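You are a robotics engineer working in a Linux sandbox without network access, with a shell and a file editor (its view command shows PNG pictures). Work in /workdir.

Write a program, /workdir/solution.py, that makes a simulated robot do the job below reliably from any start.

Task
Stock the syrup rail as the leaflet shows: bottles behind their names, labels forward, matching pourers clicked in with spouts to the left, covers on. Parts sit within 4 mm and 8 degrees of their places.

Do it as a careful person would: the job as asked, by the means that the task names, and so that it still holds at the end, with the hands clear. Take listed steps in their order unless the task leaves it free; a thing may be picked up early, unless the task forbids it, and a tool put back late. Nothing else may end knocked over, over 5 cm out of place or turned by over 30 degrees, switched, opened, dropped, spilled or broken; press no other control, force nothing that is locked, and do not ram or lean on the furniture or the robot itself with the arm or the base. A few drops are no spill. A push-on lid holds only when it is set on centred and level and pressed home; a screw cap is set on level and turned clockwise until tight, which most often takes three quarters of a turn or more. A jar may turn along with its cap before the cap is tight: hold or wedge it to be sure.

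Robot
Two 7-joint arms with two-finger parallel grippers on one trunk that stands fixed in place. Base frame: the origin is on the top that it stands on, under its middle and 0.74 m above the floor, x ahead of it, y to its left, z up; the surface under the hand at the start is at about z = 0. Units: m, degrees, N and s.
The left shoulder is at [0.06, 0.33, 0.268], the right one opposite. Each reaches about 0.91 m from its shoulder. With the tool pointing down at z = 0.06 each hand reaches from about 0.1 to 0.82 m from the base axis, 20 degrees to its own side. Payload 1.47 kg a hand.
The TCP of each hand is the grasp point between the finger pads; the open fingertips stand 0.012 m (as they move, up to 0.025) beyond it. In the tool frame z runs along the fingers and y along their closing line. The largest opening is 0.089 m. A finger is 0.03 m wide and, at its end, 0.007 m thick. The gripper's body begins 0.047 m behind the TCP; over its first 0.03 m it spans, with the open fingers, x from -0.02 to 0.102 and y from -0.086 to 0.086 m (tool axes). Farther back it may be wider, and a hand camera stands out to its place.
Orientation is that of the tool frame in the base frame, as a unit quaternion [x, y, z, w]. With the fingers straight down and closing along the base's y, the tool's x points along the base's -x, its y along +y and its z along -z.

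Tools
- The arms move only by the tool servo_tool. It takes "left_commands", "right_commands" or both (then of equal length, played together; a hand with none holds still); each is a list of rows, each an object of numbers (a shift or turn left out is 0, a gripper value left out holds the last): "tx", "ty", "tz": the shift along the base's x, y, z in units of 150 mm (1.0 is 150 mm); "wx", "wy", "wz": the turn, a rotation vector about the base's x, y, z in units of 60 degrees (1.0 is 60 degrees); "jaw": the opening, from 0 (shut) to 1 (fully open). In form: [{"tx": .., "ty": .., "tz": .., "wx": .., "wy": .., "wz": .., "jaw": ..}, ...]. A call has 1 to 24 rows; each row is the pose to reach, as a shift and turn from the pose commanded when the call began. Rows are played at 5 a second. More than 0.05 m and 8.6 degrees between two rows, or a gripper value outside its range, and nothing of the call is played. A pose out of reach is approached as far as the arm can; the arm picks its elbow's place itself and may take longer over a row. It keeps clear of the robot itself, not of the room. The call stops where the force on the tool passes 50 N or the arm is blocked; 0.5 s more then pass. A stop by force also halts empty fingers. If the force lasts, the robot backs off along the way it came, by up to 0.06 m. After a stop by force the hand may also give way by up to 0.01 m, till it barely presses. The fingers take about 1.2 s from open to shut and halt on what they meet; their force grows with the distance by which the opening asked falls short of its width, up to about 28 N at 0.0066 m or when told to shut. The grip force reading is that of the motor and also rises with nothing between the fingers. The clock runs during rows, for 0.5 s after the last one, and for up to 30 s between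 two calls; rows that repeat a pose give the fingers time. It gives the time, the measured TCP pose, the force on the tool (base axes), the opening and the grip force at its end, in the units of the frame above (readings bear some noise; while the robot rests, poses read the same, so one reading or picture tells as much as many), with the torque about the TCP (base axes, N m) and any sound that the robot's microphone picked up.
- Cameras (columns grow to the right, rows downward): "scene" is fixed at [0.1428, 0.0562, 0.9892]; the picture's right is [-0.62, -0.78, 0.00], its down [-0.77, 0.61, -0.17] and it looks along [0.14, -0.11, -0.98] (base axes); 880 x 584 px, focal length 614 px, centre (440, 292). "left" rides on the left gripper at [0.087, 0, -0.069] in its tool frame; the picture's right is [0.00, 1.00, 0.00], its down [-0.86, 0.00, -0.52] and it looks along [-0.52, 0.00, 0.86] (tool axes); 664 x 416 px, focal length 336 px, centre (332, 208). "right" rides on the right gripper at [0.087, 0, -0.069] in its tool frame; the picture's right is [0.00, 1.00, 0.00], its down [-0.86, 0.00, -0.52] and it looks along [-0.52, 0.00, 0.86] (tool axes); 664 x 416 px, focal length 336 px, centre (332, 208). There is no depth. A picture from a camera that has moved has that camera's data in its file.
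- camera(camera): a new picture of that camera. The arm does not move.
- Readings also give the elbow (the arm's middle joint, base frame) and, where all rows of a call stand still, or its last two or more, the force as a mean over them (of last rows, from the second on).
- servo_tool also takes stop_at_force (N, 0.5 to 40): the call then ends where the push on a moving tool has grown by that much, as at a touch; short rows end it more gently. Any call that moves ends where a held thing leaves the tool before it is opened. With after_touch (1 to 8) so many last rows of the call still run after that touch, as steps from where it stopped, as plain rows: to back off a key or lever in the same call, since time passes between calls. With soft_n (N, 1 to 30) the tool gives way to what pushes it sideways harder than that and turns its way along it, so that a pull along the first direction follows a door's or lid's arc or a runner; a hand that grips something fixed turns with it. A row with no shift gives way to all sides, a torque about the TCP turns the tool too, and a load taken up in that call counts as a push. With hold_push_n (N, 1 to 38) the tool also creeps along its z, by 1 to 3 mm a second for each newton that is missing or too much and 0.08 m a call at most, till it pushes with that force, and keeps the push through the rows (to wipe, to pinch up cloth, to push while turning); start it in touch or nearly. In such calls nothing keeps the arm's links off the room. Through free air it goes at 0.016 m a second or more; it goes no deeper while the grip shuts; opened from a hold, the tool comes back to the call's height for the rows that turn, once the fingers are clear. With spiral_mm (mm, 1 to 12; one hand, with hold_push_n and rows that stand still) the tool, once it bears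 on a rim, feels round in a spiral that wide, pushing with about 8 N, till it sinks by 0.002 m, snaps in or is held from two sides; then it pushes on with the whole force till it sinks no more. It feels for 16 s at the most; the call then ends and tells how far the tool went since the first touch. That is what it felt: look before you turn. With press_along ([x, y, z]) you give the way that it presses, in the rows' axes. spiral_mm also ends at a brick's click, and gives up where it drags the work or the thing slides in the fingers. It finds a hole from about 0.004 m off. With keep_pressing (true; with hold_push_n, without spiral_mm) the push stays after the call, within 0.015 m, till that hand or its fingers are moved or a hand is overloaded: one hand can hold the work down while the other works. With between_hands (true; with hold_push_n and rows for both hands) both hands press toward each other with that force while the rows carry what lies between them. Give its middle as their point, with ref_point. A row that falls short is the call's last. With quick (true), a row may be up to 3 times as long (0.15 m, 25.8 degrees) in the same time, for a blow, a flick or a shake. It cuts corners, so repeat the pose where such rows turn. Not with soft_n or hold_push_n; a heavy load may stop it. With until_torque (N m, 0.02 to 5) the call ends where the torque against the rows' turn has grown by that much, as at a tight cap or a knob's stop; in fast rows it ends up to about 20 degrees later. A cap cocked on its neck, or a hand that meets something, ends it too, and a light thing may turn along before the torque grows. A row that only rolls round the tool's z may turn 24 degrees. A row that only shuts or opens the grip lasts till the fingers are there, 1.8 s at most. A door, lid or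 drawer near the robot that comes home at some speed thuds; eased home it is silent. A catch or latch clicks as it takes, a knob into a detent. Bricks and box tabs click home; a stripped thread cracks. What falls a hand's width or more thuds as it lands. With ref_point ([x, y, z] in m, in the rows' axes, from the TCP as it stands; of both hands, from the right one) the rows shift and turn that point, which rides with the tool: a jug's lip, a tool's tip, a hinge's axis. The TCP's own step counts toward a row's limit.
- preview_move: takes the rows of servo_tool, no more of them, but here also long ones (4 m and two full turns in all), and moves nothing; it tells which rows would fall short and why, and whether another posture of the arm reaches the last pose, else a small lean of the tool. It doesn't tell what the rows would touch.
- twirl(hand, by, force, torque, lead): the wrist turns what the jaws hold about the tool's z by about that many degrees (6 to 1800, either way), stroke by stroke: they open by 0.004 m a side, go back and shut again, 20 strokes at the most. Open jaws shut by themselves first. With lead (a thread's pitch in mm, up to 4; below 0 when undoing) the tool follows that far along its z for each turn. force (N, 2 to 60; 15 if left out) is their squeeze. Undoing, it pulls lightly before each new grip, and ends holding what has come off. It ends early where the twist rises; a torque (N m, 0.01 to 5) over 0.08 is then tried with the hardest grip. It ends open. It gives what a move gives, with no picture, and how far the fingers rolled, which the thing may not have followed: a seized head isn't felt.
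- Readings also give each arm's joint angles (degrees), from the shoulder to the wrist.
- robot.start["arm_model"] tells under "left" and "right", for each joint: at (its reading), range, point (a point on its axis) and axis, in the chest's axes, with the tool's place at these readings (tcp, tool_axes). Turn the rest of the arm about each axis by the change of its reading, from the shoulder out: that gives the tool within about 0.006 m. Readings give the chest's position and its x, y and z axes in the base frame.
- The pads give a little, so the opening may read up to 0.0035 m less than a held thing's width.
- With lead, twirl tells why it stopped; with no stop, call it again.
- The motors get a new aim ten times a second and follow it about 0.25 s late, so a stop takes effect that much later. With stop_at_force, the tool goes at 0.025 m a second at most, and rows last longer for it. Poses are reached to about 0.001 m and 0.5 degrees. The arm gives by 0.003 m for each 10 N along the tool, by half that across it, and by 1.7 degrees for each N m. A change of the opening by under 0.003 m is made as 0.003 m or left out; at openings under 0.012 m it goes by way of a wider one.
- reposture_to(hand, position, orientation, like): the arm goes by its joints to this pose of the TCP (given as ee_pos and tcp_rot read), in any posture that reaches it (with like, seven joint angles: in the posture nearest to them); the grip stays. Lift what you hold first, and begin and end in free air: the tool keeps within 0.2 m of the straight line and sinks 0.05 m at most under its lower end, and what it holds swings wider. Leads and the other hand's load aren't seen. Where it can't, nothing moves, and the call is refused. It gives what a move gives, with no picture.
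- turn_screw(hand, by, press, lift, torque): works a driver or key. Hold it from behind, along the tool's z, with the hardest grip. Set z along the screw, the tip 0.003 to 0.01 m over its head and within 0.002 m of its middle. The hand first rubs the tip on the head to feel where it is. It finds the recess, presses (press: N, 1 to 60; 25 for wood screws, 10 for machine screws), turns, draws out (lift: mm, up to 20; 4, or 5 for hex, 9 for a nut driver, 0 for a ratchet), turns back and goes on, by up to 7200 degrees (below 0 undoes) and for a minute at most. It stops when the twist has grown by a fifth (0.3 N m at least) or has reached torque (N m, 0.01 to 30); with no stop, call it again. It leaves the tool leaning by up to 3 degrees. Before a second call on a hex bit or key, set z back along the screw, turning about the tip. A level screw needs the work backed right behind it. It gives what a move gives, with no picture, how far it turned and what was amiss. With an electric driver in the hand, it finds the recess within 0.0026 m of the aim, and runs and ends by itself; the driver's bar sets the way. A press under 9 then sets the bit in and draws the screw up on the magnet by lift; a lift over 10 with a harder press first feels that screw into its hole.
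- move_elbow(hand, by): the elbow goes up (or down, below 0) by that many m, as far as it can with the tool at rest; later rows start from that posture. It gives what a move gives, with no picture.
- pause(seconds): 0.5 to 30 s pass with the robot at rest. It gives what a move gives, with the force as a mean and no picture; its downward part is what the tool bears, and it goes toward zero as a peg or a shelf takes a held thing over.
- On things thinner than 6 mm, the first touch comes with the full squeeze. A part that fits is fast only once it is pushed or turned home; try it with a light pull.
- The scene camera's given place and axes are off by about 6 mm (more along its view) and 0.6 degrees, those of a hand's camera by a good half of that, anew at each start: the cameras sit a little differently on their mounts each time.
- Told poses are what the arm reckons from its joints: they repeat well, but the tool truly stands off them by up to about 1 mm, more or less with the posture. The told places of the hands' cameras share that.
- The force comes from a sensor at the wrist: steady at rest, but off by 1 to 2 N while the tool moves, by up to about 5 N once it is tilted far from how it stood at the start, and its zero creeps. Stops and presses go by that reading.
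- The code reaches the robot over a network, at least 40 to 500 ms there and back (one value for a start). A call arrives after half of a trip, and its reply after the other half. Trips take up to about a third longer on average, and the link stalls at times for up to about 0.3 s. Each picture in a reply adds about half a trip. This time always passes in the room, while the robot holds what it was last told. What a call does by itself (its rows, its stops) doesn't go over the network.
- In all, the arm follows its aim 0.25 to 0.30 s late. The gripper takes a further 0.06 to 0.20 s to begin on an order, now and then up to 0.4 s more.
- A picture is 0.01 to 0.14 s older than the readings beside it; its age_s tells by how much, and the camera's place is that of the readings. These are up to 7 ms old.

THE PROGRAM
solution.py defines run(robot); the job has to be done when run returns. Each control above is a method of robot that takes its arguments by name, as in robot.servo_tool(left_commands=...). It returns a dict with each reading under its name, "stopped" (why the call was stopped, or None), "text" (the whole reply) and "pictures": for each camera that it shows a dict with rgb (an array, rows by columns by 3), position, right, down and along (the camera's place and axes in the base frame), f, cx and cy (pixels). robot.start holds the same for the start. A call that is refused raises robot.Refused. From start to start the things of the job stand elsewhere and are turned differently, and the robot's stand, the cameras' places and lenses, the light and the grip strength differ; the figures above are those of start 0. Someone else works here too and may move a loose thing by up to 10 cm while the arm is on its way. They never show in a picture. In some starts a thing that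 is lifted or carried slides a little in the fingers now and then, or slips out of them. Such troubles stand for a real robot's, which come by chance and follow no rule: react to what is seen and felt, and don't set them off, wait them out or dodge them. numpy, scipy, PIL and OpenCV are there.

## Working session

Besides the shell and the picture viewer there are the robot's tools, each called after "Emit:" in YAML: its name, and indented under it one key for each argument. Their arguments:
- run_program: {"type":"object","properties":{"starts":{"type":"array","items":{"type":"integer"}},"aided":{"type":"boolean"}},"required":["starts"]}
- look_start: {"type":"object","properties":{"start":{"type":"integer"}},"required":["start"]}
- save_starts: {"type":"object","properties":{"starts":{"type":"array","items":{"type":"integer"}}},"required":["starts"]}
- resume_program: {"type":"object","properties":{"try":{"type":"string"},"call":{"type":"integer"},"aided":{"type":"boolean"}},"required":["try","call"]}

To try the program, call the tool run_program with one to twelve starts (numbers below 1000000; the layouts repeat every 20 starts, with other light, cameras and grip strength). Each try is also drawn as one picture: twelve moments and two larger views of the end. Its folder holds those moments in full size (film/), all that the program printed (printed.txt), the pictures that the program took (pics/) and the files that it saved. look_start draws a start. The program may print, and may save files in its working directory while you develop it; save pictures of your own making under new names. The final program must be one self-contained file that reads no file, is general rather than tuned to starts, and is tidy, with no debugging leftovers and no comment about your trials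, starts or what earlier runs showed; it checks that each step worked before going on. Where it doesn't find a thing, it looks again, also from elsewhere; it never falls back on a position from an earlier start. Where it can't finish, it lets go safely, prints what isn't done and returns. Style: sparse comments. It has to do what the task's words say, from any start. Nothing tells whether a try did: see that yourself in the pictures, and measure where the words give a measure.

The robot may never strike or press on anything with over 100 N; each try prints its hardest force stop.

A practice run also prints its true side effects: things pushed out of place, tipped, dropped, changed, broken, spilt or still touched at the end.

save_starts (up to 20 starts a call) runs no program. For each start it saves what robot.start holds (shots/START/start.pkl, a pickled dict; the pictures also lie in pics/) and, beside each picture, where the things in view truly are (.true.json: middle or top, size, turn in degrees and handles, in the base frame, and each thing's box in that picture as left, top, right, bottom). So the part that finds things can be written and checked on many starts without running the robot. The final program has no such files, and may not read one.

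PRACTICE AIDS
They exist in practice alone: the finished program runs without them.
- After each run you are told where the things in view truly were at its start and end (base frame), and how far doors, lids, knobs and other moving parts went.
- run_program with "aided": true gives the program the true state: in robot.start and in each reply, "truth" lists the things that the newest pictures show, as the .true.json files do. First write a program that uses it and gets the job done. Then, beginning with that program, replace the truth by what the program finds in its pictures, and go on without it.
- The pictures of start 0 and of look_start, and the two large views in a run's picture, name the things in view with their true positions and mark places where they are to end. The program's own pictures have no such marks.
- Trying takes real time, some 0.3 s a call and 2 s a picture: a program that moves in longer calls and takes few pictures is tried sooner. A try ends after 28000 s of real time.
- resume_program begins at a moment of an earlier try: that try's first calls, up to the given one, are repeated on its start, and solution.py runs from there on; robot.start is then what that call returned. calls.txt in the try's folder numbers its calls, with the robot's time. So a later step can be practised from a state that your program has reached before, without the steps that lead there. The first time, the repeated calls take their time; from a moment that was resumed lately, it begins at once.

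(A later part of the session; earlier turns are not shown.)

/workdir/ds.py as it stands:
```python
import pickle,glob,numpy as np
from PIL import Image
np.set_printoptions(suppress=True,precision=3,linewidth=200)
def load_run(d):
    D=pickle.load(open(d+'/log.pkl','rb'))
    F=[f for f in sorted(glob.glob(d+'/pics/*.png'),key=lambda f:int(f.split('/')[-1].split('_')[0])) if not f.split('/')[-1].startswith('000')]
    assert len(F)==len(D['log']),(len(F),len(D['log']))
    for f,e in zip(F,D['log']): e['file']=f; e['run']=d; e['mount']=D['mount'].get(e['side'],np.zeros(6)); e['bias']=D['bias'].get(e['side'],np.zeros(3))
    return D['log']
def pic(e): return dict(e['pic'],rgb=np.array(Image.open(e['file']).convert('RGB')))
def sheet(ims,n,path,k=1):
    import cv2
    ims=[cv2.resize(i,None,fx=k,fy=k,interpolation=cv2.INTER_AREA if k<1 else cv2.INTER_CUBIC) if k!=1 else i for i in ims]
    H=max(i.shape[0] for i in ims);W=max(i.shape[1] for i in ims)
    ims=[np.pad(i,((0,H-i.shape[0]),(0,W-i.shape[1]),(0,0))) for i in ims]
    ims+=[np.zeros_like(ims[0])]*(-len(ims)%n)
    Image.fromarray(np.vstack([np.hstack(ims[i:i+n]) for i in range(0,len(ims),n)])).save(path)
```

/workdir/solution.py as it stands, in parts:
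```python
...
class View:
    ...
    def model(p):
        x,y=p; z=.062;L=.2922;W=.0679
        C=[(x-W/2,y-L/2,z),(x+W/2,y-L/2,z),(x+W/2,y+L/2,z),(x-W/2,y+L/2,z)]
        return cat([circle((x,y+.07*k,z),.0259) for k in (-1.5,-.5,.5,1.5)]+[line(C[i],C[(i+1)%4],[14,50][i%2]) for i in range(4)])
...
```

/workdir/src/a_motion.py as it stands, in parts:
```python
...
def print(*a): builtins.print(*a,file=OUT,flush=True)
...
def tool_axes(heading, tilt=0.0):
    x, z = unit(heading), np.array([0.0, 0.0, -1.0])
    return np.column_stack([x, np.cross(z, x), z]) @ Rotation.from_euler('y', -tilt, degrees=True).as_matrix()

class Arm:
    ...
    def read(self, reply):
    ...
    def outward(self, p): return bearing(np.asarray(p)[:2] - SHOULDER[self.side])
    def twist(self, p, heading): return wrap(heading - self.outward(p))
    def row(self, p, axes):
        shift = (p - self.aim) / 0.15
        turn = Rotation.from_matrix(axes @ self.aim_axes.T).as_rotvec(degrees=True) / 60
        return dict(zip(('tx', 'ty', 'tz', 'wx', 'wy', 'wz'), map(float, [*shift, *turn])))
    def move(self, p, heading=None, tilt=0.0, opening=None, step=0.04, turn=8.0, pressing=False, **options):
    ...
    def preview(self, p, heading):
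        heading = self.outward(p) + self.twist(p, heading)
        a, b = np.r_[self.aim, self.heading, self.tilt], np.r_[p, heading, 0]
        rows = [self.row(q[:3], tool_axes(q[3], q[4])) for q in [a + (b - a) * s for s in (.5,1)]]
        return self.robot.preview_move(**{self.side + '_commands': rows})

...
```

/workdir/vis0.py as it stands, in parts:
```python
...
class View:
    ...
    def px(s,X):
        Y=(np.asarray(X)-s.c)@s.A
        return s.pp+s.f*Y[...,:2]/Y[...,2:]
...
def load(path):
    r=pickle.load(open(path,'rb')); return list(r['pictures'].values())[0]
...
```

```bash
cd /workdir; cat > src/probe1.py <<'E'
def scan(a,pts):
    for p in pts:
        s=''
        for h in range(0,360,30):
            t=a.preview(p,h)['text']
            s+=' ok  ' if 'every row' in t else (' arm ' if 'other arm' in t else ' self' if 'itself' in t or 'own' in t else ' ??? ')
        print(a.side,p,s)
def run(robot):
    L,R=Arm(robot,'left'),Arm(robot,'right')
    R.move([*R.aim[:2],.38]);R.move([.53,-.38,.37],0,opening=.02); print(R.joints,R.elbow)
    L.move([*L.aim[:2],.38]);L.move([.30,-.05,.3],270,opening=.046)
    pts=[(.192,-.235,.151),(.192,-.235,.22),(.18,-.26,.151),(.18,-.26,.22)]
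    def rep(j1):
        try:
            r=R.read(robot.reposture_to(hand='right',position=list(R.aim),orientation=list(Rotation.from_matrix(R.aim_axes).as_quat()),like=[j1,0,-j1-6,95,0,85,-6])); print('rep',j1,R.joints,R.elbow,r['stopped'],r['time'],[l for l in r['text'].split('\n') if not l.startswith(('left','right','chest','time'))])
        except robot.Refused as e: print(e)
    scan(L,pts)
    for j1 in (10,45):
        rep(j1)
        scan(L,pts)
    robot.camera(camera='scene')
    L.move([.3,.39,.38],0)
    rep(-6)
    for p in ([.45,-.35,.36],[.38,-.33,.33],[.3,-.33,.28],[.26,-.35,.2]):
        R.move(p,0); print(p,R.joints,R.elbow)
    R.move([.3,-.33,.38]);R.move([.53,-.38,.37],0); print(R.joints,R.elbow)
    rep(45)
    for p in ([.58,-.36,.37],[.65,-.35,.37]):
        R.move(p,0); print(p,R.joints,R.elbow)
    R.read(robot.move_elbow(hand='right',by=.1)); print('elbow',R.joints,R.elbow)
    for p in ([.58,-.33,.37],[.52,-.33,.37],[.45,-.33,.36],[.38,-.33,.33],[.3,-.33,.28]):
        R.move(p,0); print(p,R.joints,R.elbow)
E
cat src/a_motion.py src/probe1.py > solution.py
```

```text
(no output)
```

Emit:
run_program:
  starts: [1,8]
  aided: true

```text
start 1: the program ran to its end; ended at 53 s after 169 calls; force stops 0; side effects: none; picture: runs/012_start1/film.png
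truly, at the start (base frame, m): small honey bottle middle [0.253, -0.097, 0.08], turned -50.0 degrees; dust cover middle [0.303, -0.321, 0.039], turned -123.0 degrees; small grenadine bottle middle [0.261, -0.18, 0.08], turned -115.0 degrees; dust cover middle [0.322, -0.251, 0.039], turned -90.0 degrees; small mint bottle middle [0.261, 0.07, 0.08], turned -75.0 degrees; dust cover middle [0.38, -0.315, 0.039], turned -90.0 degrees; small violet bottle middle [0.251, -0.013, 0.08], turned -140.0 degrees; dust cover middle [0.392, -0.251, 0.039], turned -90.0 degrees; yellow pourer middle [0.374, 0.18, 0.051], turned -20.0 degrees; red pourer middle [0.316, 0.18, 0.051], turned 110.0 degrees; green pourer middle [0.432, 0.18, 0.051], turned -150.0 degrees; purple pourer middle [0.258, 0.18, 0.051], turned 40.0 degrees; pourer block middle [0.345, 0.18, 0.023], turned -90.0 degrees; syrup rail middle [0.4, -0.055, 0.037], turned -90.0 degrees; black prep board middle [0.355, -0.055, 0.006], turned -90.0 degrees; syrup leaflet middle [0.625, -0.055, 0.133], turned -90.0 degrees
truly, at the end (base frame, m): small honey bottle middle [0.253, -0.097, 0.08], turned -50.0 degrees; dust cover middle [0.303, -0.321, 0.039], turned -123.0 degrees; small grenadine bottle middle [0.261, -0.18, 0.08], turned -115.0 degrees; dust cover middle [0.322, -0.251, 0.039], turned -90.0 degrees; small mint bottle middle [0.261, 0.07, 0.08], turned -75.0 degrees; dust cover middle [0.38, -0.315, 0.039], turned -90.0 degrees; small violet bottle middle [0.251, -0.013, 0.08], turned -140.0 degrees; dust cover middle [0.392, -0.251, 0.039], turned -90.0 degrees; yellow pourer middle [0.374, 0.18, 0.051], turned -20.0 degrees; red pourer middle [0.316, 0.18, 0.051], turned 110.0 degrees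; green pourer middle [0.432, 0.18, 0.051], turned -150.0 degrees; purple pourer middle [0.258, 0.18, 0.051], turned 40.0 degrees; syrup rail middle [0.4, -0.055, 0.037], turned -90.0 degrees; black prep board middle [0.355, -0.055, 0.006], turned -90.0 degrees; pourer block middle [0.345, 0.18, 0.023], turned -90.0 degrees

start 8: the program ran to its end; ended at 51 s after 169 calls; force stops 0; side effects: none; picture: runs/012_start8/film.png
truly, at the start (base frame, m): small honey bottle middle [0.203, -0.147, 0.08], turned -50.0 degrees; dust cover middle [0.26, -0.365, 0.039], turned -90.0 degrees; small grenadine bottle middle [0.192, -0.235, 0.08], turned 142.0 degrees; dust cover middle [0.272, -0.301, 0.039], turned -90.0 degrees; small mint bottle middle [0.211, 0.02, 0.08], turned -75.0 degrees; dust cover middle [0.33, -0.365, 0.039], turned -90.0 degrees; small violet bottle middle [0.201, -0.063, 0.08], turned -140.0 degrees; dust cover middle [0.356, -0.305, 0.039], turned 163.0 degrees; yellow pourer middle [0.324, 0.13, 0.051], turned -20.0 degrees; red pourer middle [0.266, 0.13, 0.051], turned 110.0 degrees; green pourer middle [0.382, 0.13, 0.051], turned -150.0 degrees; purple pourer middle [0.208, 0.13, 0.051], turned 40.0 degrees; syrup leaflet middle [0.575, -0.105, 0.133], turned -90.0 degrees; syrup rail middle [0.35, -0.105, 0.037], turned -90.0 degrees; pourer block middle [0.295, 0.13, 0.023], turned -90.0 degrees; black prep board middle [0.305, -0.105, 0.006], turned -90.0 degrees
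truly, at the end (base frame, m): small honey bottle middle [0.203, -0.147, 0.08], turned -50.0 degrees; dust cover middle [0.26, -0.365, 0.039], turned -90.0 degrees; small grenadine bottle middle [0.192, -0.235, 0.08], turned 142.0 degrees; dust cover middle [0.272, -0.301, 0.039], turned -90.0 degrees; small mint bottle middle [0.211, 0.02, 0.08], turned -75.0 degrees; dust cover middle [0.33, -0.365, 0.039], turned -90.0 degrees; small violet bottle middle [0.201, -0.063, 0.08], turned -140.0 degrees; dust cover middle [0.356, -0.305, 0.039], turned 163.0 degrees; yellow pourer middle [0.324, 0.13, 0.051], turned -20.0 degrees; red pourer middle [0.266, 0.13, 0.051], turned 110.0 degrees; green pourer middle [0.382, 0.13, 0.051], turned -150.0 degrees; purple pourer middle [0.208, 0.13, 0.051], turned 40.0 degrees; syrup rail middle [0.35, -0.105, 0.037], turned -90.0 degrees; black prep board middle [0.305, -0.105, 0.006], turned -90.0 degrees; syrup leaflet middle [0.575, -0.105, 0.133], turned -90.0 degrees; pourer block middle [0.295, 0.13, 0.023], turned -90.0 degrees
```

```bash
cd /workdir; cat runs/012_start1/log.txt; tail -18 runs/012_start8/log.txt
```

```text
[-31.7  -0.4  25.5  94.    0.   86.4  -6.2] [ 0.111  -0.3351  0.5609]
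left (0.192, -0.235, 0.151)  arm  arm  arm  arm  arm  arm  arm  arm  arm  arm  arm  arm 
left (0.192, -0.235, 0.22)  arm  arm  arm  arm  arm  arm  arm  arm  arm  arm  arm  arm 
left (0.18, -0.26, 0.151)  arm  arm  arm  arm  arm  arm  arm  arm  arm  arm  arm  arm 
left (0.18, -0.26, 0.22)  arm  arm  arm  arm  arm  arm  arm  arm  arm  arm  arm  arm 
rep 10 [-31.7  -0.4  25.5  93.9   0.   86.6  -6.1] [ 0.1109 -0.3351  0.561 ] None 16.8 []
left (0.192, -0.235, 0.151)  arm  arm  arm  arm  arm  arm  arm  arm  arm  arm  arm  arm 
left (0.192, -0.235, 0.22)  arm  arm  arm  arm  arm  arm  arm  arm  arm  arm  arm  arm 
left (0.18, -0.26, 0.151)  arm  arm  arm  arm  arm  arm  arm  arm  arm  arm  arm  arm 
left (0.18, -0.26, 0.22)  arm  arm  arm  arm  arm  arm  arm  arm  arm  arm  arm  arm 
rep 45 [-31.6  -0.4  25.5  93.9   0.   86.6  -6.1] [ 0.1099 -0.3349  0.561 ] None 22.7 []
left (0.192, -0.235, 0.151)  arm  arm  arm  arm  arm  arm  arm  arm  arm  arm  arm  arm 
left (0.192, -0.235, 0.22)  arm  arm  arm  arm  arm  arm  arm  arm  arm  arm  arm  arm 
left (0.18, -0.26, 0.151)  arm  arm  arm  arm  arm  arm  arm  arm  arm  arm  arm  arm 
left (0.18, -0.26, 0.22)  arm  arm  arm  arm  arm  arm  arm  arm  arm  arm  arm  arm 
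rep -6 [-31.6  -0.4  25.5  93.9   0.   86.6  -6.1] [ 0.1099 -0.3349  0.561 ] None 31.3 []
[0.45, -0.35, 0.36] [-30.4 -18.4  22.6 112.3   6.8  84.8  -9.5] [ 0.03   -0.2889  0.5609]
[0.38, -0.33, 0.33] [-27.1 -33.5  20.  128.5  10.8  83.6 -11.4] [-0.0391 -0.2591  0.5399]
[0.3, -0.33, 0.28] [-24.1 -51.4  16.5 146.9  12.8  83.6 -15.1] [-0.1139 -0.236   0.4901]
[0.26, -0.35, 0.2] [-23.  -61.   14.5 164.3  12.9  76.4 -19. ] [-0.1481 -0.2271  0.454 ]
[-28.7  -0.4  22.7  94.    0.   86.5  -6.1] [ 0.1111 -0.335   0.5611]
rep 45 [-28.8  -0.5  22.7  94.1   0.   86.4  -6.1] [ 0.1099 -0.334   0.5612] None 43.9 []
STOPPED stopped in row 2 (right hand): the arm was blocked (forearm on something outside); the commanded pose is now the measured one
[0.58, -0.36, 0.37] [-25.    9.8  24.7  82.6  -4.2  88.8  -0.6] [ 0.157  -0.3511  0.5491]
STOPPED stopped in row 2 (right hand): the arm was blocked (forearm on something outside); the commanded pose is now the measured one
[0.65, -0.35, 0.37] [-24.8  10.   24.7  82.2  -4.3  89.   -0.5] [ 0.1582 -0.3511  0.548 ]
elbow [-24.8  10.   24.7  82.2  -4.3  89.   -0.5] [ 0.1582 -0.3511  0.548 ]
[0.58, -0.33, 0.37] [-22.6  10.1  25.7  82.5  -4.4  88.2   3.3] [ 0.1592 -0.347   0.548 ]
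[0.52, -0.33, 0.37] [-25.2  -3.7  23.8  97.4   1.5  85.6  -1.1] [ 0.0952 -0.3231  0.563 ]
[0.45, -0.33, 0.36] [-25.  -18.4  20.3 112.8   6.4  84.3  -5.9] [ 0.026  -0.2939  0.5618]
[0.38, -0.33, 0.33] [-24.3 -33.3  17.6 129.    9.8  82.8 -10.3] [-0.0422 -0.2659  0.5399]
[0.3, -0.33, 0.28] [-20.8 -51.1  13.9 147.3  11.   82.8 -12.9] [-0.1189 -0.249   0.4918]
left (0.192, -0.235, 0.22)  arm  arm  ok   arm  arm  arm  arm  arm  arm  arm  arm  arm 
left (0.18, -0.26, 0.151)  arm  arm  arm  arm  arm  arm  arm  arm  arm  arm  arm  arm 
left (0.18, -0.26, 0.22)  arm  arm  arm  arm  arm  arm  arm  arm  arm  arm  arm  arm 
rep -6 [-23.1  -0.7  16.9  94.5   0.1  86.1  -6.2] [ 0.109  -0.334   0.5621] None 29.3 []
[0.45, -0.35, 0.36] [-21.8 -17.6  15.7 112.6   4.6  84.2  -7.2] [ 0.028 -0.302  0.563]
[0.38, -0.33, 0.33] [-19.3 -32.5  14.4 129.    7.6  82.5  -8. ] [-0.0442 -0.2798  0.5421]
[0.3, -0.33, 0.28] [-17.6 -50.6  12.3 147.3   9.5  82.6 -10.9] [-0.1209 -0.2611  0.4939]
[0.26, -0.35, 0.2] [-16.8 -60.5   9.3 164.7   8.4  75.4 -14.2] [-0.1569 -0.2548  0.4571]
[-20.9  -0.6  14.7  94.3   0.   86.2  -6.1] [ 0.109 -0.335  0.562]
rep 45 [-20.9  -0.7  14.7  94.4   0.1  86.1  -6.1] [ 0.1089 -0.3339  0.562 ] None 41.3 []
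[0.58, -0.36, 0.37] [-17.7  10.   16.6  81.7  -2.9  88.7  -1.3] [ 0.1601 -0.346   0.5481]
[0.65, -0.35, 0.37] [-11.9  28.4  16.7  56.   -7.9  96.5   2. ] [ 0.243  -0.353   0.5019]
elbow [-12.   28.2  16.7  56.3  -7.8  96.4   2. ] [ 0.2421 -0.3529  0.5021]
[0.58, -0.33, 0.37] [-15.2   9.9  17.4  82.   -2.9  88.6   2.1] [ 0.16   -0.3411  0.5481]
[0.52, -0.33, 0.37] [-16.8  -3.2  16.2  97.2   0.9  85.7  -0.6] [ 0.097  -0.326   0.5631]
[0.45, -0.33, 0.36] [-16.7 -17.6  13.8 112.8   4.2  84.2  -3.9] [ 0.0249 -0.3069  0.563 ]
[0.38, -0.33, 0.33] [-17.2 -32.1  12.8 128.7   6.8  82.5  -7.1] [-0.0439 -0.286   0.544 ]
[0.3, -0.33, 0.28] [-14.6 -49.8  10.2 147.1   7.9  82.1  -9. ] [-0.122  -0.273   0.4968]
```

View /workdir/runs/012_start1/film.png

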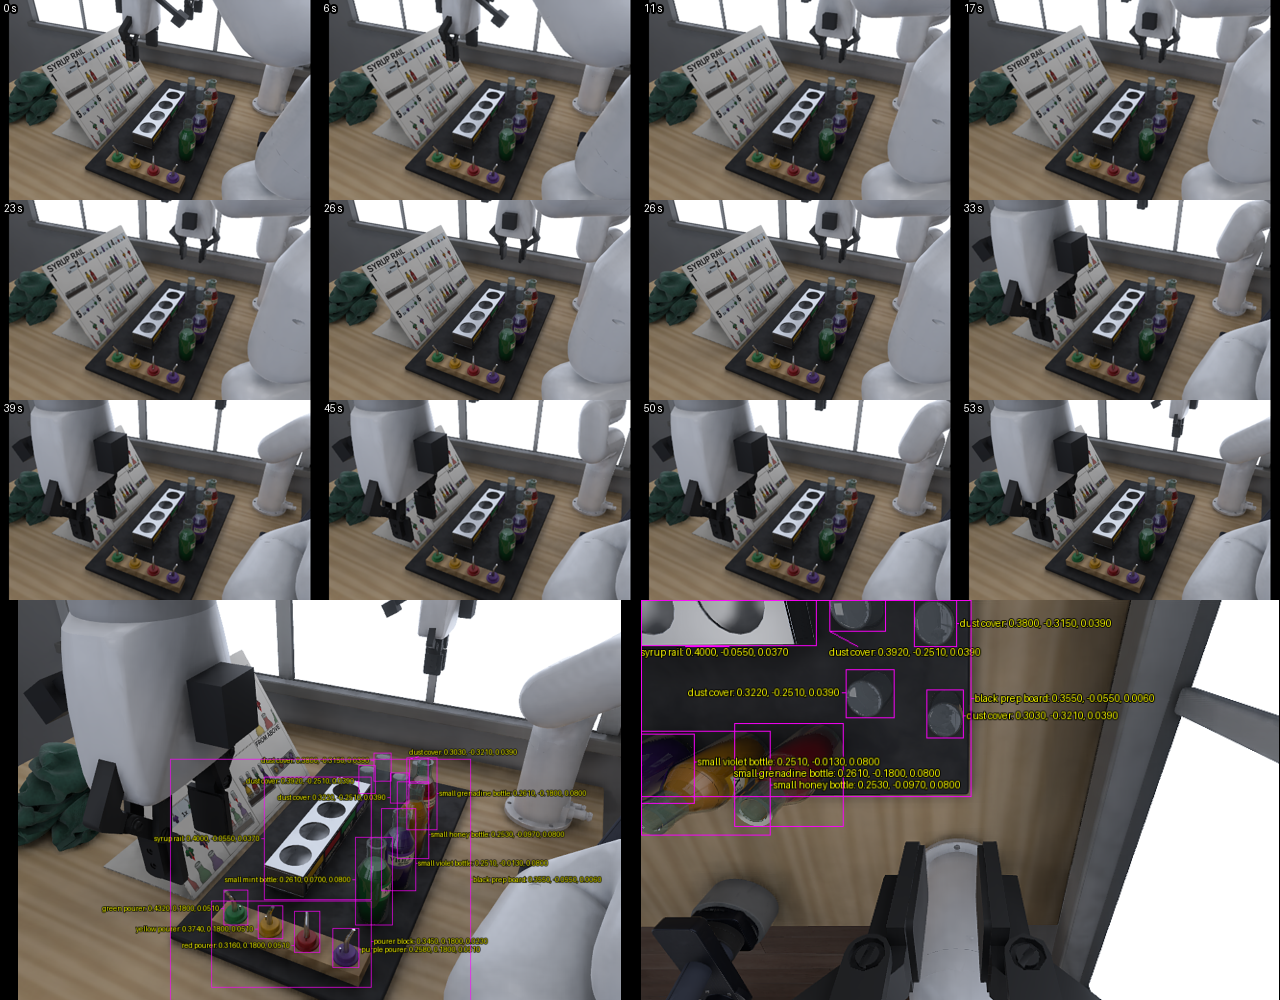

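```bash
cd /workdir; cat > t.py <<'E'
import pickle,numpy as np
np.set_printoptions(suppress=True,precision=2,linewidth=220)
for s in range(20):
    d=pickle.load(open(f'shots/{s}/start.pkl','rb'))
    print(s,np.array(d['right_ee_pos']),np.round(d['right_joint angles']),np.round(d['right_elbow'],3),'L',np.array(d['left_ee_pos']),np.round(d['left_joint angles']),np.array(d['pictures']['scene']['position']))
print(d['arm_model']['left'])
E
python3 t.py
```

```text
0 [ 0.4  -0.24  0.36] [  12.  -24.    3.  118.    1.   86. -166.] [-0.01 -0.34  0.56] L [0.45 0.09 0.28] [  27.   -3.    4.  112.    0.   71. -149.] [0.14 0.06 0.99]
1 [ 0.38 -0.27  0.35] [-54. -47.  41. 123.  29.  95. 159.] [-0.02 -0.16  0.5 ] L [0.38 0.1  0.35] [  49.  -17.  -11.  113.   -3.   83. -141.] [0.09 0.61 0.6 ]
2 [ 0.39 -0.32  0.37] [-55. -39.  38. 119.  23.  93. 158.] [-0.   -0.19  0.52] L [0.39 0.05 0.32] [  32.   -9.    8.  112.    1.   78. -140.] [0.04 0.12 0.95]
3 [ 0.38 -0.36  0.35] [-54. -37.  33. 124.  19.  89. 153.] [-0.   -0.2   0.53] L [ 0.51 -0.02  0.29] [  20.   20.   22.   82.   -8.   80. -138.] [-0.12  0.22  0.82]
4 [ 0.46 -0.45  0.26] [-74. -20.  52. 123.  16.  71. 150.] [ 0.08 -0.25  0.56] L [0.39 0.07 0.28] [  40.  -12.   -1.  120.   -0.   72. -141.] [ 0.01 -0.13  0.98]
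5 [ 0.42 -0.33  0.27] [-58. -36.  46. 132.  26.  76. 156.] [ 0.02 -0.19  0.53] L [ 0.46 -0.03  0.34] [  35.   12.    8.   84.   -2.   84. -137.] [0.06 0.05 0.97]
6 [ 0.41 -0.41  0.28] [-60. -31.  38. 130.  19.  76. 150.] [ 0.03 -0.21  0.54] L [0.46 0.01 0.37] [  26.    8.   14.   84.   -2.   87. -140.] [ 0.08 -0.01  0.99]
7 [ 0.43 -0.43  0.34] [-61. -24.  36. 117.  14.  83. 151.] [ 0.05 -0.24  0.55] L [0.46 0.   0.33] [  31.    8.    9.   90.   -1.   82. -140.] [ 0.05 -0.05  1.02]
8 [ 0.37 -0.38  0.31] [-49. -38.  29. 132.  17.  82. 153.] [-0.01 -0.21  0.53] L [0.46 0.01 0.26] [  22.    8.   18.  102.   -2.   71. -139.] [ 0.09 -0.06  0.99]
9 [ 0.38 -0.37  0.3 ] [-50. -37.  32. 132.  19.  81. 154.] [-0.01 -0.2   0.53] L [0.32 0.04 0.37] [  40.  -16.    8.  110.    2.   86. -133.] [-0.15  0.29  0.79]
10 [ 0.37 -0.37  0.33] [-55. -41.  32. 128.  20.  88. 150.] [-0.01 -0.18  0.52] L [0.39 0.05 0.32] [  32.   -9.    7.  112.    1.   77. -140.] [ 0.05 -0.03  0.98]
11 [ 0.45 -0.44  0.3 ] [-67. -21.  44. 120.  15.  76. 152.] [ 0.07 -0.25  0.56] L [0.46 0.04 0.24] [  26.    5.   10.  109.   -1.   66. -143.] [-0.11  0.28  0.86]
12 [ 0.34 -0.35  0.34] [-54. -48.  31. 131.  22.  92. 149.] [-0.03 -0.17  0.5 ] L [0.5  0.02 0.31] [  15.   13.   23.   87.   -5.   80. -141.] [0.01 0.03 0.95]
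13 [ 0.39 -0.32  0.31] [-92. -72.  48. 125.  49. 110. 128.] [ 0.11 -0.06  0.39] L [0.49 0.03 0.35] [  14.   11.   23.   84.   -4.   86. -143.] [-0.1  -0.01  0.78]
14 [ 0.47 -0.43  0.27] [-62. -14.  45. 121.  11.  69. 158.] [ 0.08 -0.28  0.56] L [0.39 0.05 0.3 ] [  32.  -10.    7.  116.    1.   74. -141.] [-0.1  -0.01  0.78]
15 [ 0.46 -0.45  0.27] [-75. -20.  52. 122.  17.  72. 150.] [ 0.08 -0.25  0.55] L [0.39 0.04 0.28] [  32.   -8.    8.  116.    1.   72. -140.] [ 0.07 -0.11  1.03]
16 [ 0.42 -0.34  0.34] [-57. -34.  40. 121.  22.  86. 157.] [ 0.02 -0.2   0.53] L [ 0.46 -0.01  0.28] [  25.   10.   17.   97.   -3.   74. -138.] [0.04 0.04 0.97]
17 [ 0.38 -0.36  0.34] [-54. -39.  33. 125.  20.  89. 153.] [-0.01 -0.19  0.52] L [0.32 0.03 0.37] [  40.  -16.    8.  110.    2.   86. -133.] [-0.11  0.34  0.77]
18 [ 0.34 -0.39  0.37] [-54. -42.  26. 125.  17.  94. 147.] [-0.01 -0.19  0.52] L [ 0.46 -0.02  0.28] [  30.   11.   12.   96.   -2.   73. -138.] [0.   0.07 0.96]
19 [ 0.45 -0.4   0.34] [-62. -23.  42. 114.  15.  84. 156.] [ 0.05 -0.24  0.55] L [ 0.46 -0.01  0.31] [  31.    9.   10.   93.   -2.   78. -139.] [-0.15  0.29  0.84]
{'at': [30.7, 9.11, 10.07, 92.68, -1.6, 78.42, -139.03], 'range': [[-175.0, 175.0], [-116.0, 118.0], [-175.0, 175.0], [-3.0, 181.0], [-175.0, 175.0], [-95.0, 178.0], [-175.0, 175.0]], 'point': [[0.06, 0.33, 0.0], [0.06, 0.33, 0.0], [0.0999, 0.3063, 0.2893], [0.1391, 0.2724, 0.2812], [0.4056, 0.0438, 0.2878], [0.4056, 0.0438, 0.2878], [0.4629, -0.006, 0.1907]], 'axis': [[0.0, 0.0, -1.0], [0.5106, 0.8598, 0.0], [-0.1362, 0.0808, -0.9874], [0.6511, 0.7584, -0.0277], [-0.7394, 0.6422, 0.202], [0.6557, 0.7551, -0.0004], [0.0013, -0.0006, 1.0]], 'slides': [False, False, False, False, False, False, False], 'tcp': [0.4627, -0.0059, 0.0409], 'tool_axes': [[-1.0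, 0.0001, 0.0013], [0.0001, 1.0, 0.0006], [-0.0013, 0.0006, -1.0]]}
```

```bash
cd /workdir; grep -h "^park right" runs/011*/log.txt | cut -c1-170
cat > src/probe2.py <<'E'
def fk(model,q):
    p=np.array(model['tcp']); A=np.array(model['tool_axes']).T
    for j in range(6,-1,-1):
        ax=np.array(model['axis'][j]); ax/=np.linalg.norm(ax); o=np.array(model['point'][j])
        R=Rotation.from_rotvec(ax*np.radians(q[j]-model['at'][j])).as_matrix(); p=o+R@(p-o); A=R@A
    return p+[0,0,.268],A
def prev(a,way):
    pts=[np.r_[a.aim,a.heading,a.tilt]]+[np.r_[p,a.outward(p)+a.twist(p,h),t] for p,h,t in way]
    rows=[]
    for u,v in zip(pts,pts[1:]):
        n=24//len(way)
        for s in np.arange(1,n+1)/n:
            q=u+(v-u)*s; rows.append(a.row(q[:3],tool_axes(q[3],q[4])))
    t=a.robot.preview_move(left_commands=rows)['text']
    return ' ok  ' if 'every row' in t else (' arm ' if 'other arm' in t else ' self' if 'itself' in t or 'own' in t else ' ??? ')
def run(robot):
    L,R=Arm(robot,'left'),Arm(robot,'right')
    p=[.52,-.27,.38]
    R.move(p,R.heading+R.outward(p)-R.outward(R.aim),opening=.02) if abs(R.twist(R.aim,R.heading))<178 else 0; print(R.joints,R.elbow,R.heading)
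    R.read(robot.move_elbow(hand='right',by=.25)); print(R.joints,R.elbow)
    q=[95,4,-87,50,0,45,0]
    p,A=fk(robot.start['arm_model']['right'],q); print(p,A[:,2])
    try:
        r=R.read(robot.reposture_to(hand='right',position=list(p),orientation=list(Rotation.from_matrix(A).as_quat()),like=q)); print('rep',R.joints,R.elbow,r['stopped'],r['time'])
    except robot.Refused as e: print(e)
    robot.camera(camera='scene')
    L.move([*L.aim[:2],.38]);L.move([.30,-.05,.3],270,opening=.046)
    for p in [(.192,-.235,.151),(.18,-.26,.151)]:
        print(p,''.join(prev(L,[((p[0],p[1],.23),h,0),(p,h,0)]) for h in range(0,360,30)))
    for p in [(.26,-.365,.063),(.33,-.365,.063),(.38,-.365,.063),(.22,-.40,.063),(.38,-.44,.063)]:
        for t in (0,10,20,30):
            print(p,t,''.join(prev(L,[((p[0],p[1]+.05,.28),h,t),((p[0],p[1],.14),h,t),(p,h,t)]) for h in (-125,-95,-65,-35,-5)))
    for p,t in (((.33,-.30,.28),20),((.33,-.365,.16),20),((.33,-.365,.11),20),((.33,-.30,.28),20),((.35,-.21,.285),20),((.35,0,.285),20)):
        L.move(p,-65,t); print(p,t,L.joints,L.elbow,L.pos); robot.camera(camera='left'); robot.camera(camera='scene')
E
cat src/a_motion.py src/probe2.py > solution.py; python3 -c "
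import sys; sys.path.insert(0,'src')
exec(open('src/a_motion.py').read().replace(\"open('log.txt','w')\",'sys.stdout'))
print(tool_axes(0,20))"
```

```text
park right [-41.5  -0.8  35.1  94.4   0.3  86.2  -6.4] [ 0.1088 -0.333   0.5619]
park right [-41.5  -0.8  35.1  94.4   0.3  86.2  -6.4] [ 88.8   2.9 -96.9  93.9   2.8  86.6  -8.2] 11.4
park right [-4.1 -0.6 -1.9 94.2 -0.2 86.2 -5.7] [ 0.1092 -0.335   0.562 ]
park right [-4.1 -0.6 -1.9 94.2 -0.2 86.2 -5.7] [ 91.1   3.1 -99.4  94.1   3.   86.5  -8.4] 10.6
park right [-31.4  -0.7  25.   94.3   0.3  86.2  -6.5] [ 0.109  -0.334   0.5621]
park right [-31.4  -0.7  25.   94.3   0.3  86.2  -6.5] [ 90.8   2.9 -98.9  94.1   2.8  86.5  -8.4] 10.6
park right [-31.8  -0.4  25.7  94.    0.1  86.4  -5.9] [ 0.1099 -0.3341  0.561 ]
park right [-31.8  -0.4  25.7  94.    0.1  86.4  -5.9] [ 91.5   2.9 -99.7  94.1   3.   86.6  -8.5] 10.6
park right [-40.9  -0.6  34.6  94.1   0.4  86.5  -6.5] [ 0.11   -0.3341  0.561 ]
park right [-40.9  -0.6  34.6  94.1   0.4  86.5  -6.5] [  94.8    3.1 -103.    94.3    2.9   86.2   -8.4] 11.7
park right [-25.1  -0.6  18.8  94.2   0.2  86.4  -6.3] [ 0.1099 -0.334   0.5622]
park right [-25.1  -0.6  18.8  94.2   0.2  86.4  -6.3] [ 90.8   2.8 -98.8  94.    2.7  86.5  -8.3] 10.3
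[[ 0.9397  0.     -0.342 ]
 [ 0.     -1.      0.    ]
 [-0.342   0.     -0.9397]]
```

Emit:
run_program:
  starts: [0,1,13,4]
  aided: true

```text
start 0: the program ran to its end; ended at 84 s after 148 calls; force stops 0; side effects: none; picture: runs/013_start0/film.png
truly, at the start (base frame, m): small honey bottle middle [0.253, -0.097, 0.08], turned -50.0 degrees; dust cover middle [0.31, -0.315, 0.039], turned -90.0 degrees; small grenadine bottle middle [0.261, -0.18, 0.08], turned -115.0 degrees; dust cover middle [0.322, -0.251, 0.039], turned -90.0 degrees; small mint bottle middle [0.261, 0.07, 0.08], turned -75.0 degrees; dust cover middle [0.369, -0.332, 0.039], turned -142.0 degrees; small violet bottle middle [0.251, -0.013, 0.08], turned -140.0 degrees; dust cover middle [0.392, -0.251, 0.039], turned -90.0 degrees; yellow pourer middle [0.374, 0.18, 0.051], turned -20.0 degrees; red pourer middle [0.316, 0.18, 0.051], turned 110.0 degrees; green pourer middle [0.432, 0.18, 0.051], turned -150.0 degrees; purple pourer middle [0.258, 0.18, 0.051], turned 40.0 degrees; syrup rail middle [0.4, -0.055, 0.037], turned -90.0 degrees; pourer block middle [0.345, 0.18, 0.023], turned -90.0 degrees; syrup leaflet middle [0.625, -0.055, 0.133], turned -90.0 degrees; black prep board middle [0.355, -0.055, 0.006], turned -90.0 degrees
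truly, at the end (base frame, m): small honey bottle middle [0.253, -0.097, 0.08], turned -50.0 degrees; dust cover middle [0.31, -0.315, 0.039], turned -90.0 degrees; small grenadine bottle middle [0.261, -0.18, 0.08], turned -115.0 degrees; dust cover middle [0.322, -0.251, 0.039], turned -90.0 degrees; small mint bottle middle [0.261, 0.07, 0.08], turned -75.0 degrees; dust cover middle [0.369, -0.332, 0.039], turned -142.0 degrees; small violet bottle middle [0.251, -0.013, 0.08], turned -140.0 degrees; dust cover middle [0.392, -0.251, 0.039], turned -90.0 degrees; yellow pourer middle [0.374, 0.18, 0.051], turned -20.0 degrees; red pourer middle [0.316, 0.18, 0.051], turned 110.0 degrees; green pourer middle [0.432, 0.18, 0.051], turned -150.0 degrees; purple pourer middle [0.258, 0.18, 0.051], turned 40.0 degrees; syrup rail middle [0.4, -0.055, 0.037], turned -90.0 degrees; black prep board middle [0.355, -0.055, 0.006], turned -90.0 degrees; pourer block middle [0.345, 0.18, 0.023], turned -90.0 degrees; syrup leaflet middle [0.625, -0.055, 0.133], turned -90.0 degrees

start 1: the program ran to its end; ended at 40 s after 150 calls; force stops 0; side effects: none; picture: runs/013_start1/film.png
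truly, at the start (base frame, m): small honey bottle middle [0.253, -0.097, 0.08], turned -50.0 degrees; dust cover middle [0.303, -0.321, 0.039], turned -123.0 degrees; small grenadine bottle middle [0.261, -0.18, 0.08], turned -115.0 degrees; dust cover middle [0.322, -0.251, 0.039], turned -90.0 degrees; small mint bottle middle [0.261, 0.07, 0.08], turned -75.0 degrees; dust cover middle [0.38, -0.315, 0.039], turned -90.0 degrees; small violet bottle middle [0.251, -0.013, 0.08], turned -140.0 degrees; dust cover middle [0.392, -0.251, 0.039], turned -90.0 degrees; yellow pourer middle [0.374, 0.18, 0.051], turned -20.0 degrees; red pourer middle [0.316, 0.18, 0.051], turned 110.0 degrees; green pourer middle [0.432, 0.18, 0.051], turned -150.0 degrees; purple pourer middle [0.258, 0.18, 0.051], turned 40.0 degrees; pourer block middle [0.345, 0.18, 0.023], turned -90.0 degrees; syrup rail middle [0.4, -0.055, 0.037], turned -90.0 degrees; black prep board middle [0.355, -0.055, 0.006], turned -90.0 degrees; syrup leaflet middle [0.625, -0.055, 0.133], turned -90.0 degrees
truly, at the end (base frame, m): small honey bottle middle [0.253, -0.097, 0.08], turned -50.0 degrees; dust cover middle [0.303, -0.321, 0.039], turned -123.0 degrees; small grenadine bottle middle [0.261, -0.18, 0.08], turned -115.0 degrees; dust cover middle [0.322, -0.251, 0.039], turned -90.0 degrees; small mint bottle middle [0.261, 0.07, 0.08], turned -75.0 degrees; dust cover middle [0.38, -0.315, 0.039], turned -90.0 degrees; small violet bottle middle [0.251, -0.013, 0.08], turned -140.0 degrees; dust cover middle [0.392, -0.251, 0.039], turned -90.0 degrees; yellow pourer middle [0.374, 0.18, 0.051], turned -20.0 degrees; red pourer middle [0.316, 0.18, 0.051], turned 110.0 degrees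; green pourer middle [0.432, 0.18, 0.051], turned -150.0 degrees; purple pourer middle [0.258, 0.18, 0.051], turned 40.0 degrees; syrup rail middle [0.4, -0.055, 0.037], turned -90.0 degrees; black prep board middle [0.355, -0.055, 0.006], turned -90.0 degrees; pourer block middle [0.345, 0.18, 0.023], turned -90.0 degrees; syrup leaflet middle [0.625, -0.055, 0.133], turned -90.0 degrees

start 13: the program ran to its end; ended at 26 s after 147 calls; force stops 0; side effects: none; picture: runs/013_start13/film.png
truly, at the start (base frame, m): small grenadine bottle middle [0.211, -0.23, 0.08], turned -115.0 degrees; small mint bottle middle [0.211, 0.02, 0.08], turned -75.0 degrees; dust cover middle [0.33, -0.365, 0.039], turned -90.0 degrees; small violet bottle middle [0.201, -0.063, 0.08], turned -140.0 degrees; dust cover middle [0.342, -0.301, 0.039], turned -90.0 degrees; yellow pourer middle [0.324, 0.13, 0.051], turned -20.0 degrees; red pourer middle [0.266, 0.13, 0.051], turned 110.0 degrees; green pourer middle [0.382, 0.13, 0.051], turned -150.0 degrees; purple pourer middle [0.208, 0.13, 0.051], turned 40.0 degrees; syrup leaflet middle [0.575, -0.105, 0.133], turned -90.0 degrees; syrup rail middle [0.35, -0.105, 0.037], turned -90.0 degrees; black prep board middle [0.305, -0.105, 0.006], turned -90.0 degrees; pourer block middle [0.295, 0.13, 0.023], turned -90.0 degrees
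truly, at the end (base frame, m): small honey bottle middle [0.203, -0.147, 0.08], turned -50.0 degrees; dust cover middle [0.26, -0.365, 0.039], turned -90.0 degrees; small grenadine bottle middle [0.211, -0.23, 0.08], turned -115.0 degrees; dust cover middle [0.272, -0.301, 0.039], turned -90.0 degrees; small mint bottle middle [0.211, 0.02, 0.08], turned -75.0 degrees; dust cover middle [0.33, -0.365, 0.039], turned -90.0 degrees; small violet bottle middle [0.201, -0.063, 0.08], turned -140.0 degrees; dust cover middle [0.342, -0.301, 0.039], turned -90.0 degrees; yellow pourer middle [0.324, 0.13, 0.051], turned -20.0 degrees; red pourer middle [0.266, 0.13, 0.051], turned 110.0 degrees; green pourer middle [0.382, 0.13, 0.051], turned -150.0 degrees; purple pourer middle [0.208, 0.13, 0.051], turned 40.0 degrees; syrup rail middle [0.35, -0.105, 0.037], turned -90.0 degrees; pourer block middle [0.295, 0.13, 0.023], turned -90.0 degrees; black prep board middle [0.305, -0.105, 0.006], turned -90.0 degrees; syrup leaflet middle [0.575, -0.105, 0.133], turned -90.0 degrees

start 4: the program ran to its end; ended at 40 s after 148 calls; force stops 0; side effects: none; picture: runs/013_start4/film.png
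truly, at the start (base frame, m): small honey bottle middle [0.253, -0.147, 0.08], turned -50.0 degrees; dust cover middle [0.31, -0.365, 0.039], turned -90.0 degrees; small grenadine bottle middle [0.261, -0.23, 0.08], turned -115.0 degrees; dust cover middle [0.322, -0.301, 0.039], turned -90.0 degrees; small mint bottle middle [0.261, 0.02, 0.08], turned -75.0 degrees; dust cover middle [0.38, -0.365, 0.039], turned -90.0 degrees; small violet bottle middle [0.251, -0.063, 0.08], turned -140.0 degrees; dust cover middle [0.392, -0.301, 0.039], turned -90.0 degrees; yellow pourer middle [0.374, 0.13, 0.051], turned -20.0 degrees; red pourer middle [0.316, 0.13, 0.051], turned 110.0 degrees; green pourer middle [0.432, 0.13, 0.051], turned -150.0 degrees; purple pourer middle [0.258, 0.13, 0.051], turned 40.0 degrees; pourer block middle [0.345, 0.13, 0.023], turned -90.0 degrees; syrup rail middle [0.4, -0.105, 0.037], turned -90.0 degrees; black prep board middle [0.355, -0.105, 0.006], turned -90.0 degrees; syrup leaflet middle [0.625, -0.105, 0.133], turned -90.0 degrees
truly, at the end (base frame, m): small honey bottle middle [0.253, -0.147, 0.08], turned -50.0 degrees; dust cover middle [0.31, -0.365, 0.039], turned -90.0 degrees; small grenadine bottle middle [0.261, -0.23, 0.08], turned -115.0 degrees; dust cover middle [0.322, -0.301, 0.039], turned -90.0 degrees; small mint bottle middle [0.261, 0.02, 0.08], turned -75.0 degrees; dust cover middle [0.38, -0.365, 0.039], turned -90.0 degrees; small violet bottle middle [0.251, -0.063, 0.08], turned -140.0 degrees; dust cover middle [0.392, -0.301, 0.039], turned -90.0 degrees; yellow pourer middle [0.374, 0.13, 0.051], turned -20.0 degrees; red pourer middle [0.316, 0.13, 0.051], turned 110.0 degrees; green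 pourer middle [0.432, 0.13, 0.051], turned -150.0 degrees; purple pourer middle [0.258, 0.13, 0.051], turned 40.0 degrees; syrup rail middle [0.4, -0.105, 0.037], turned -90.0 degrees; pourer block middle [0.345, 0.13, 0.023], turned -90.0 degrees; black prep board middle [0.355, -0.105, 0.006], turned -90.0 degrees; syrup leaflet middle [0.625, -0.105, 0.133], turned -90.0 degrees
```

```bash
cd /workdir; for s in 0 1 13 4; do echo == $s; grep -v "^(0.[23]" runs/013_start$s/log.txt | cut -c1-220; done
```

```text
== 0
[   8.4   -1.7   -0.9   93.9   -0.2   88.  -164.1] [ 0.1038 -0.324   0.5621] 171.67582518120759
[   8.4   -1.8   -0.9   94.    -0.2   88.  -164.1] [ 0.1029 -0.3239  0.5632]
[ 0.5687 -0.2144  0.8914] [ 0.987   0.1325 -0.0906]
rep [ 95.3   2.6 -84.6  50.3  -3.9  44.6   1.6] [ 0.1099 -0.3071  0.5612] None 8.0
(0.192, -0.235, 0.151)  ok   ok   ok   ok   ok   ok   ok   arm  arm  ok   ok   ok  
(0.18, -0.26, 0.151)  ok   ok   ok   ok   arm  ok   arm  arm  arm  ok   arm  ok  
SHORT [ 0.33 -0.3   0.28] -65.0 [ 0.3191 -0.2163  0.286 ] ['left hand out of reach, approached as far as the arm can: row 6 (row 6: the arm is stretched; short by 0.013 m and 1.0 degrees)'] ['right_grasp_force', 'right_j
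SHORT [ 0.33  -0.365  0.16 ] -65.00000000000001 [ 0.3195 -0.2178  0.2833] ['left hand out of reach, approached as far as the arm can: row 1 (row 1: the arm is stretched; short by 0.012 m and 1.0 degrees)'] ['right_grasp_
SHORT [ 0.33  -0.365  0.11 ] -65.00000000000001 [ 0.3191 -0.2192  0.281 ] ['left hand out of reach, approached as far as the arm can: row 1 (row 1: the arm is stretched; short by 0.013 m and 1.0 degrees)'] ['right_grasp_
SHORT [ 0.33 -0.3   0.28] -65.0 [ 0.3191 -0.2191  0.2798] ['left hand out of reach, approached as far as the arm can: row 1 (row 1: the arm is stretched; short by 0.011 m and 1.0 degrees)'] ['right_grasp_force', 'right_j
SHORT [ 0.35  -0.21   0.285] -65.0 [ 0.3197 -0.2186  0.2804] ['left hand out of reach, approached as far as the arm can: row 1 (row 1: the arm is stretched; short by 0.016 m and 5.0 degrees)'] ['right_grasp_force', 'righ
== 1
[  -3.4   -1.8   10.6   94.1    0.3   87.9 -169.3] [ 0.103  -0.3228  0.5629] 176.41338817981733
[  -3.4   -1.8   10.6   94.1    0.3   87.8 -169.2] [ 0.103  -0.3228  0.5629]
[ 0.5687 -0.2144  0.8912] [ 0.987   0.1324 -0.0907]
rep [ 95.6   2.7 -85.1  50.2  -3.8  45.    1.6] [ 0.11   -0.307   0.5599] None 16.5
(0.192, -0.235, 0.151)  ok   ok   ok   ok   ok   ok   ok   arm  arm  ok   ok   ok  
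(0.18, -0.26, 0.151)  ok   ok   ok   ok   arm  ok   arm  arm  arm  ok   arm  ok  
SHORT [ 0.33 -0.3   0.28] -65.0 [ 0.3197 -0.2166  0.2864] ['left hand out of reach, approached as far as the arm can: row 6 (row 6: the arm is stretched; short by 0.013 m and 2.0 degrees)'] ['right_grasp_force', 'right_j
SHORT [ 0.33  -0.365  0.16 ] -65.00000000000001 [ 0.3192 -0.2179  0.2828] ['left hand out of reach, approached as far as the arm can: row 1 (row 1: the arm is stretched; short by 0.012 m and 1.0 degrees)'] ['right_grasp_
SHORT [ 0.33  -0.365  0.11 ] -65.00000000000001 [ 0.3185 -0.2216  0.2766] ['left hand out of reach, approached as far as the arm can: row 1 (row 1: the arm is stretched; short by 0.008 m and 0.0 degrees)'] ['right_grasp_
SHORT [ 0.33 -0.3   0.28] -65.0 [ 0.3185 -0.2215  0.2759] ['left hand out of reach, approached as far as the arm can: row 1 (row 1: the arm is stretched; short by 0.039 m and 5.0 degrees)'] ['right_grasp_force', 'right_j
SHORT [ 0.35  -0.21   0.285] -65.0 [ 0.319  -0.2204  0.276 ] ['left hand out of reach, approached as far as the arm can: row 1 (row 1: the arm is stretched; short by 0.016 m and 5.0 degrees)'] ['right_grasp_force', 'righ
== 13
[-92.2 -72.2  48.  124.9  49.1 110.3 128.3] [ 0.109  -0.0631  0.3909] -179.88552307038668
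[-19.1 -30.3  15.5 130.4   7.9  79.1 172.9] [-0.034  -0.2829  0.5461]
[ 0.5687 -0.2143  0.8913] [ 0.9871  0.1324 -0.0906]
rep [ 94.8   2.8 -84.5  50.1  -3.7  45.    1.6] [ 0.11   -0.3061  0.5602] None 6.1
(0.192, -0.235, 0.151)  ok   ok   ok   ok   ok   ok   ok   arm  arm  ok   ok   ok  
(0.18, -0.26, 0.151)  ok   ok   ok   ok   arm  ok   arm  arm  arm  ok   arm  ok  
SHORT [ 0.33 -0.3   0.28] -65.0 [ 0.3194 -0.2155  0.2854] ['left hand out of reach, approached as far as the arm can: row 6 (row 6: the arm is stretched; short by 0.013 m and 1.0 degrees)'] ['right_grasp_force', 'right_j
SHORT [ 0.33  -0.365  0.16 ] -65.00000000000001 [ 0.3194 -0.2173  0.2839] ['left hand out of reach, approached as far as the arm can: row 1 (row 1: the arm is stretched; short by 0.013 m and 1.0 degrees)'] ['right_grasp_
SHORT [ 0.33  -0.365  0.11 ] -65.00000000000001 [ 0.3197 -0.2182  0.2804] ['left hand out of reach, approached as far as the arm can: row 1 (row 1: the arm is stretched; short by 0.012 m and 1.0 degrees)'] ['right_grasp_
SHORT [ 0.33 -0.3   0.28] -65.0 [ 0.3195 -0.2183  0.2803] ['left hand out of reach, approached as far as the arm can: row 1 (row 1: the arm is stretched; short by 0.011 m and 1.0 degrees)'] ['right_grasp_force', 'right_j
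SHORT [ 0.35  -0.21   0.285] -65.0 [ 0.3204 -0.2176  0.2792] ['left hand out of reach, approached as far as the arm can: row 1 (row 1: the arm is stretched; short by 0.014 m and 5.0 degrees)'] ['right_grasp_force', 'righ
== 4
[-70.3  -7.   72.6  93.8   6.7  88.3 158.2] [ 0.1    -0.2939  0.5612] -156.1992673306391
[-70.3  -7.1  72.5  93.9   6.9  88.3 158.1] [ 0.1    -0.2939  0.5612]
[ 0.5687 -0.2147  0.8913] [ 0.9871  0.1323 -0.0907]
rep [ 93.1   3.1 -83.5  49.8  -2.   45.4   0.6] [ 0.1111 -0.305   0.56  ] None 7.6
(0.192, -0.235, 0.151)  ok   ok   ok   ok   ok   ok   ok   arm  arm  ok   ok   ok  
(0.18, -0.26, 0.151)  ok   ok   ok   ok   arm  ok   arm  arm  arm  ok   arm  ok  
SHORT [ 0.33 -0.3   0.28] -65.0 [ 0.3196 -0.2164  0.2862] ['left hand out of reach, approached as far as the arm can: row 6 (row 6: the arm is stretched; short by 0.013 m and 2.0 degrees)'] ['right_grasp_force', 'right_j
SHORT [ 0.33  -0.365  0.16 ] -65.00000000000001 [ 0.3199 -0.2173  0.2846] ['left hand out of reach, approached as far as the arm can: row 1 (row 1: the arm is stretched; short by 0.014 m and 1.0 degrees)'] ['right_grasp_
SHORT [ 0.33  -0.365  0.11 ] -65.00000000000001 [ 0.3195 -0.2185  0.2812] ['left hand out of reach, approached as far as the arm can: row 1 (row 1: the arm is stretched; short by 0.012 m and 1.0 degrees)'] ['right_grasp_
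SHORT [ 0.33 -0.3   0.28] -65.0 [ 0.3191 -0.2186  0.281 ] ['left hand out of reach, approached as far as the arm can: row 1 (row 1: the arm is stretched; short by 0.011 m and 1.0 degrees)'] ['right_grasp_force', 'right_j
SHORT [ 0.35  -0.21   0.285] -65.0 [ 0.32   -0.2173  0.2811] ['left hand out of reach, approached as far as the arm can: row 1 (row 1: the arm is stretched; short by 0.015 m and 5.0 degrees)'] ['right_grasp_force', 'righ
```

```bash
cd /workdir; cat > dsx.py <<'E'
from ds import *
from vis0 import *
RUNS=['008_start3','008_start8','009_start1','009_start2','011_start28','011_start43','011_start9','011_start20','011_start11','011_start25']
ALL=[]
for r in RUNS:
    try: ALL+=load_run('runs/'+r)
    except Exception as e: print(r,e)
def tr(e,name=None):
    name=name or e['what']; L=[t for t in e['truth'] if t['name']==name]
    if not L: return None
    return min(L,key=lambda t:np.linalg.norm(np.array(t['centre'])-e['pos']))
def view(e): return View(pic(e),e['mount'])
def crop(v,c,s,k):
    u,w=v.px(c); M=np.array([[k,0,s*k/2-u*k],[0,k,s*k/2-w*k]])
    return cv2.warpAffine(v.rgb,M,(int(s*k),int(s*k)),flags=cv2.INTER_CUBIC)
E
cat > t.py <<'E'
from dsx import *
E=[e for e in ALL if e['tag']=='b_hover' and tr(e)]
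print(len(E))
ims=[crop(view(e),np.array(tr(e)['centre'])+e['bias']+[0,0,.035],190,2) for e in E[1::4][:15]]
sheet(ims,5,'v/a.png')
E
python3 t.py
```

```text
72
```

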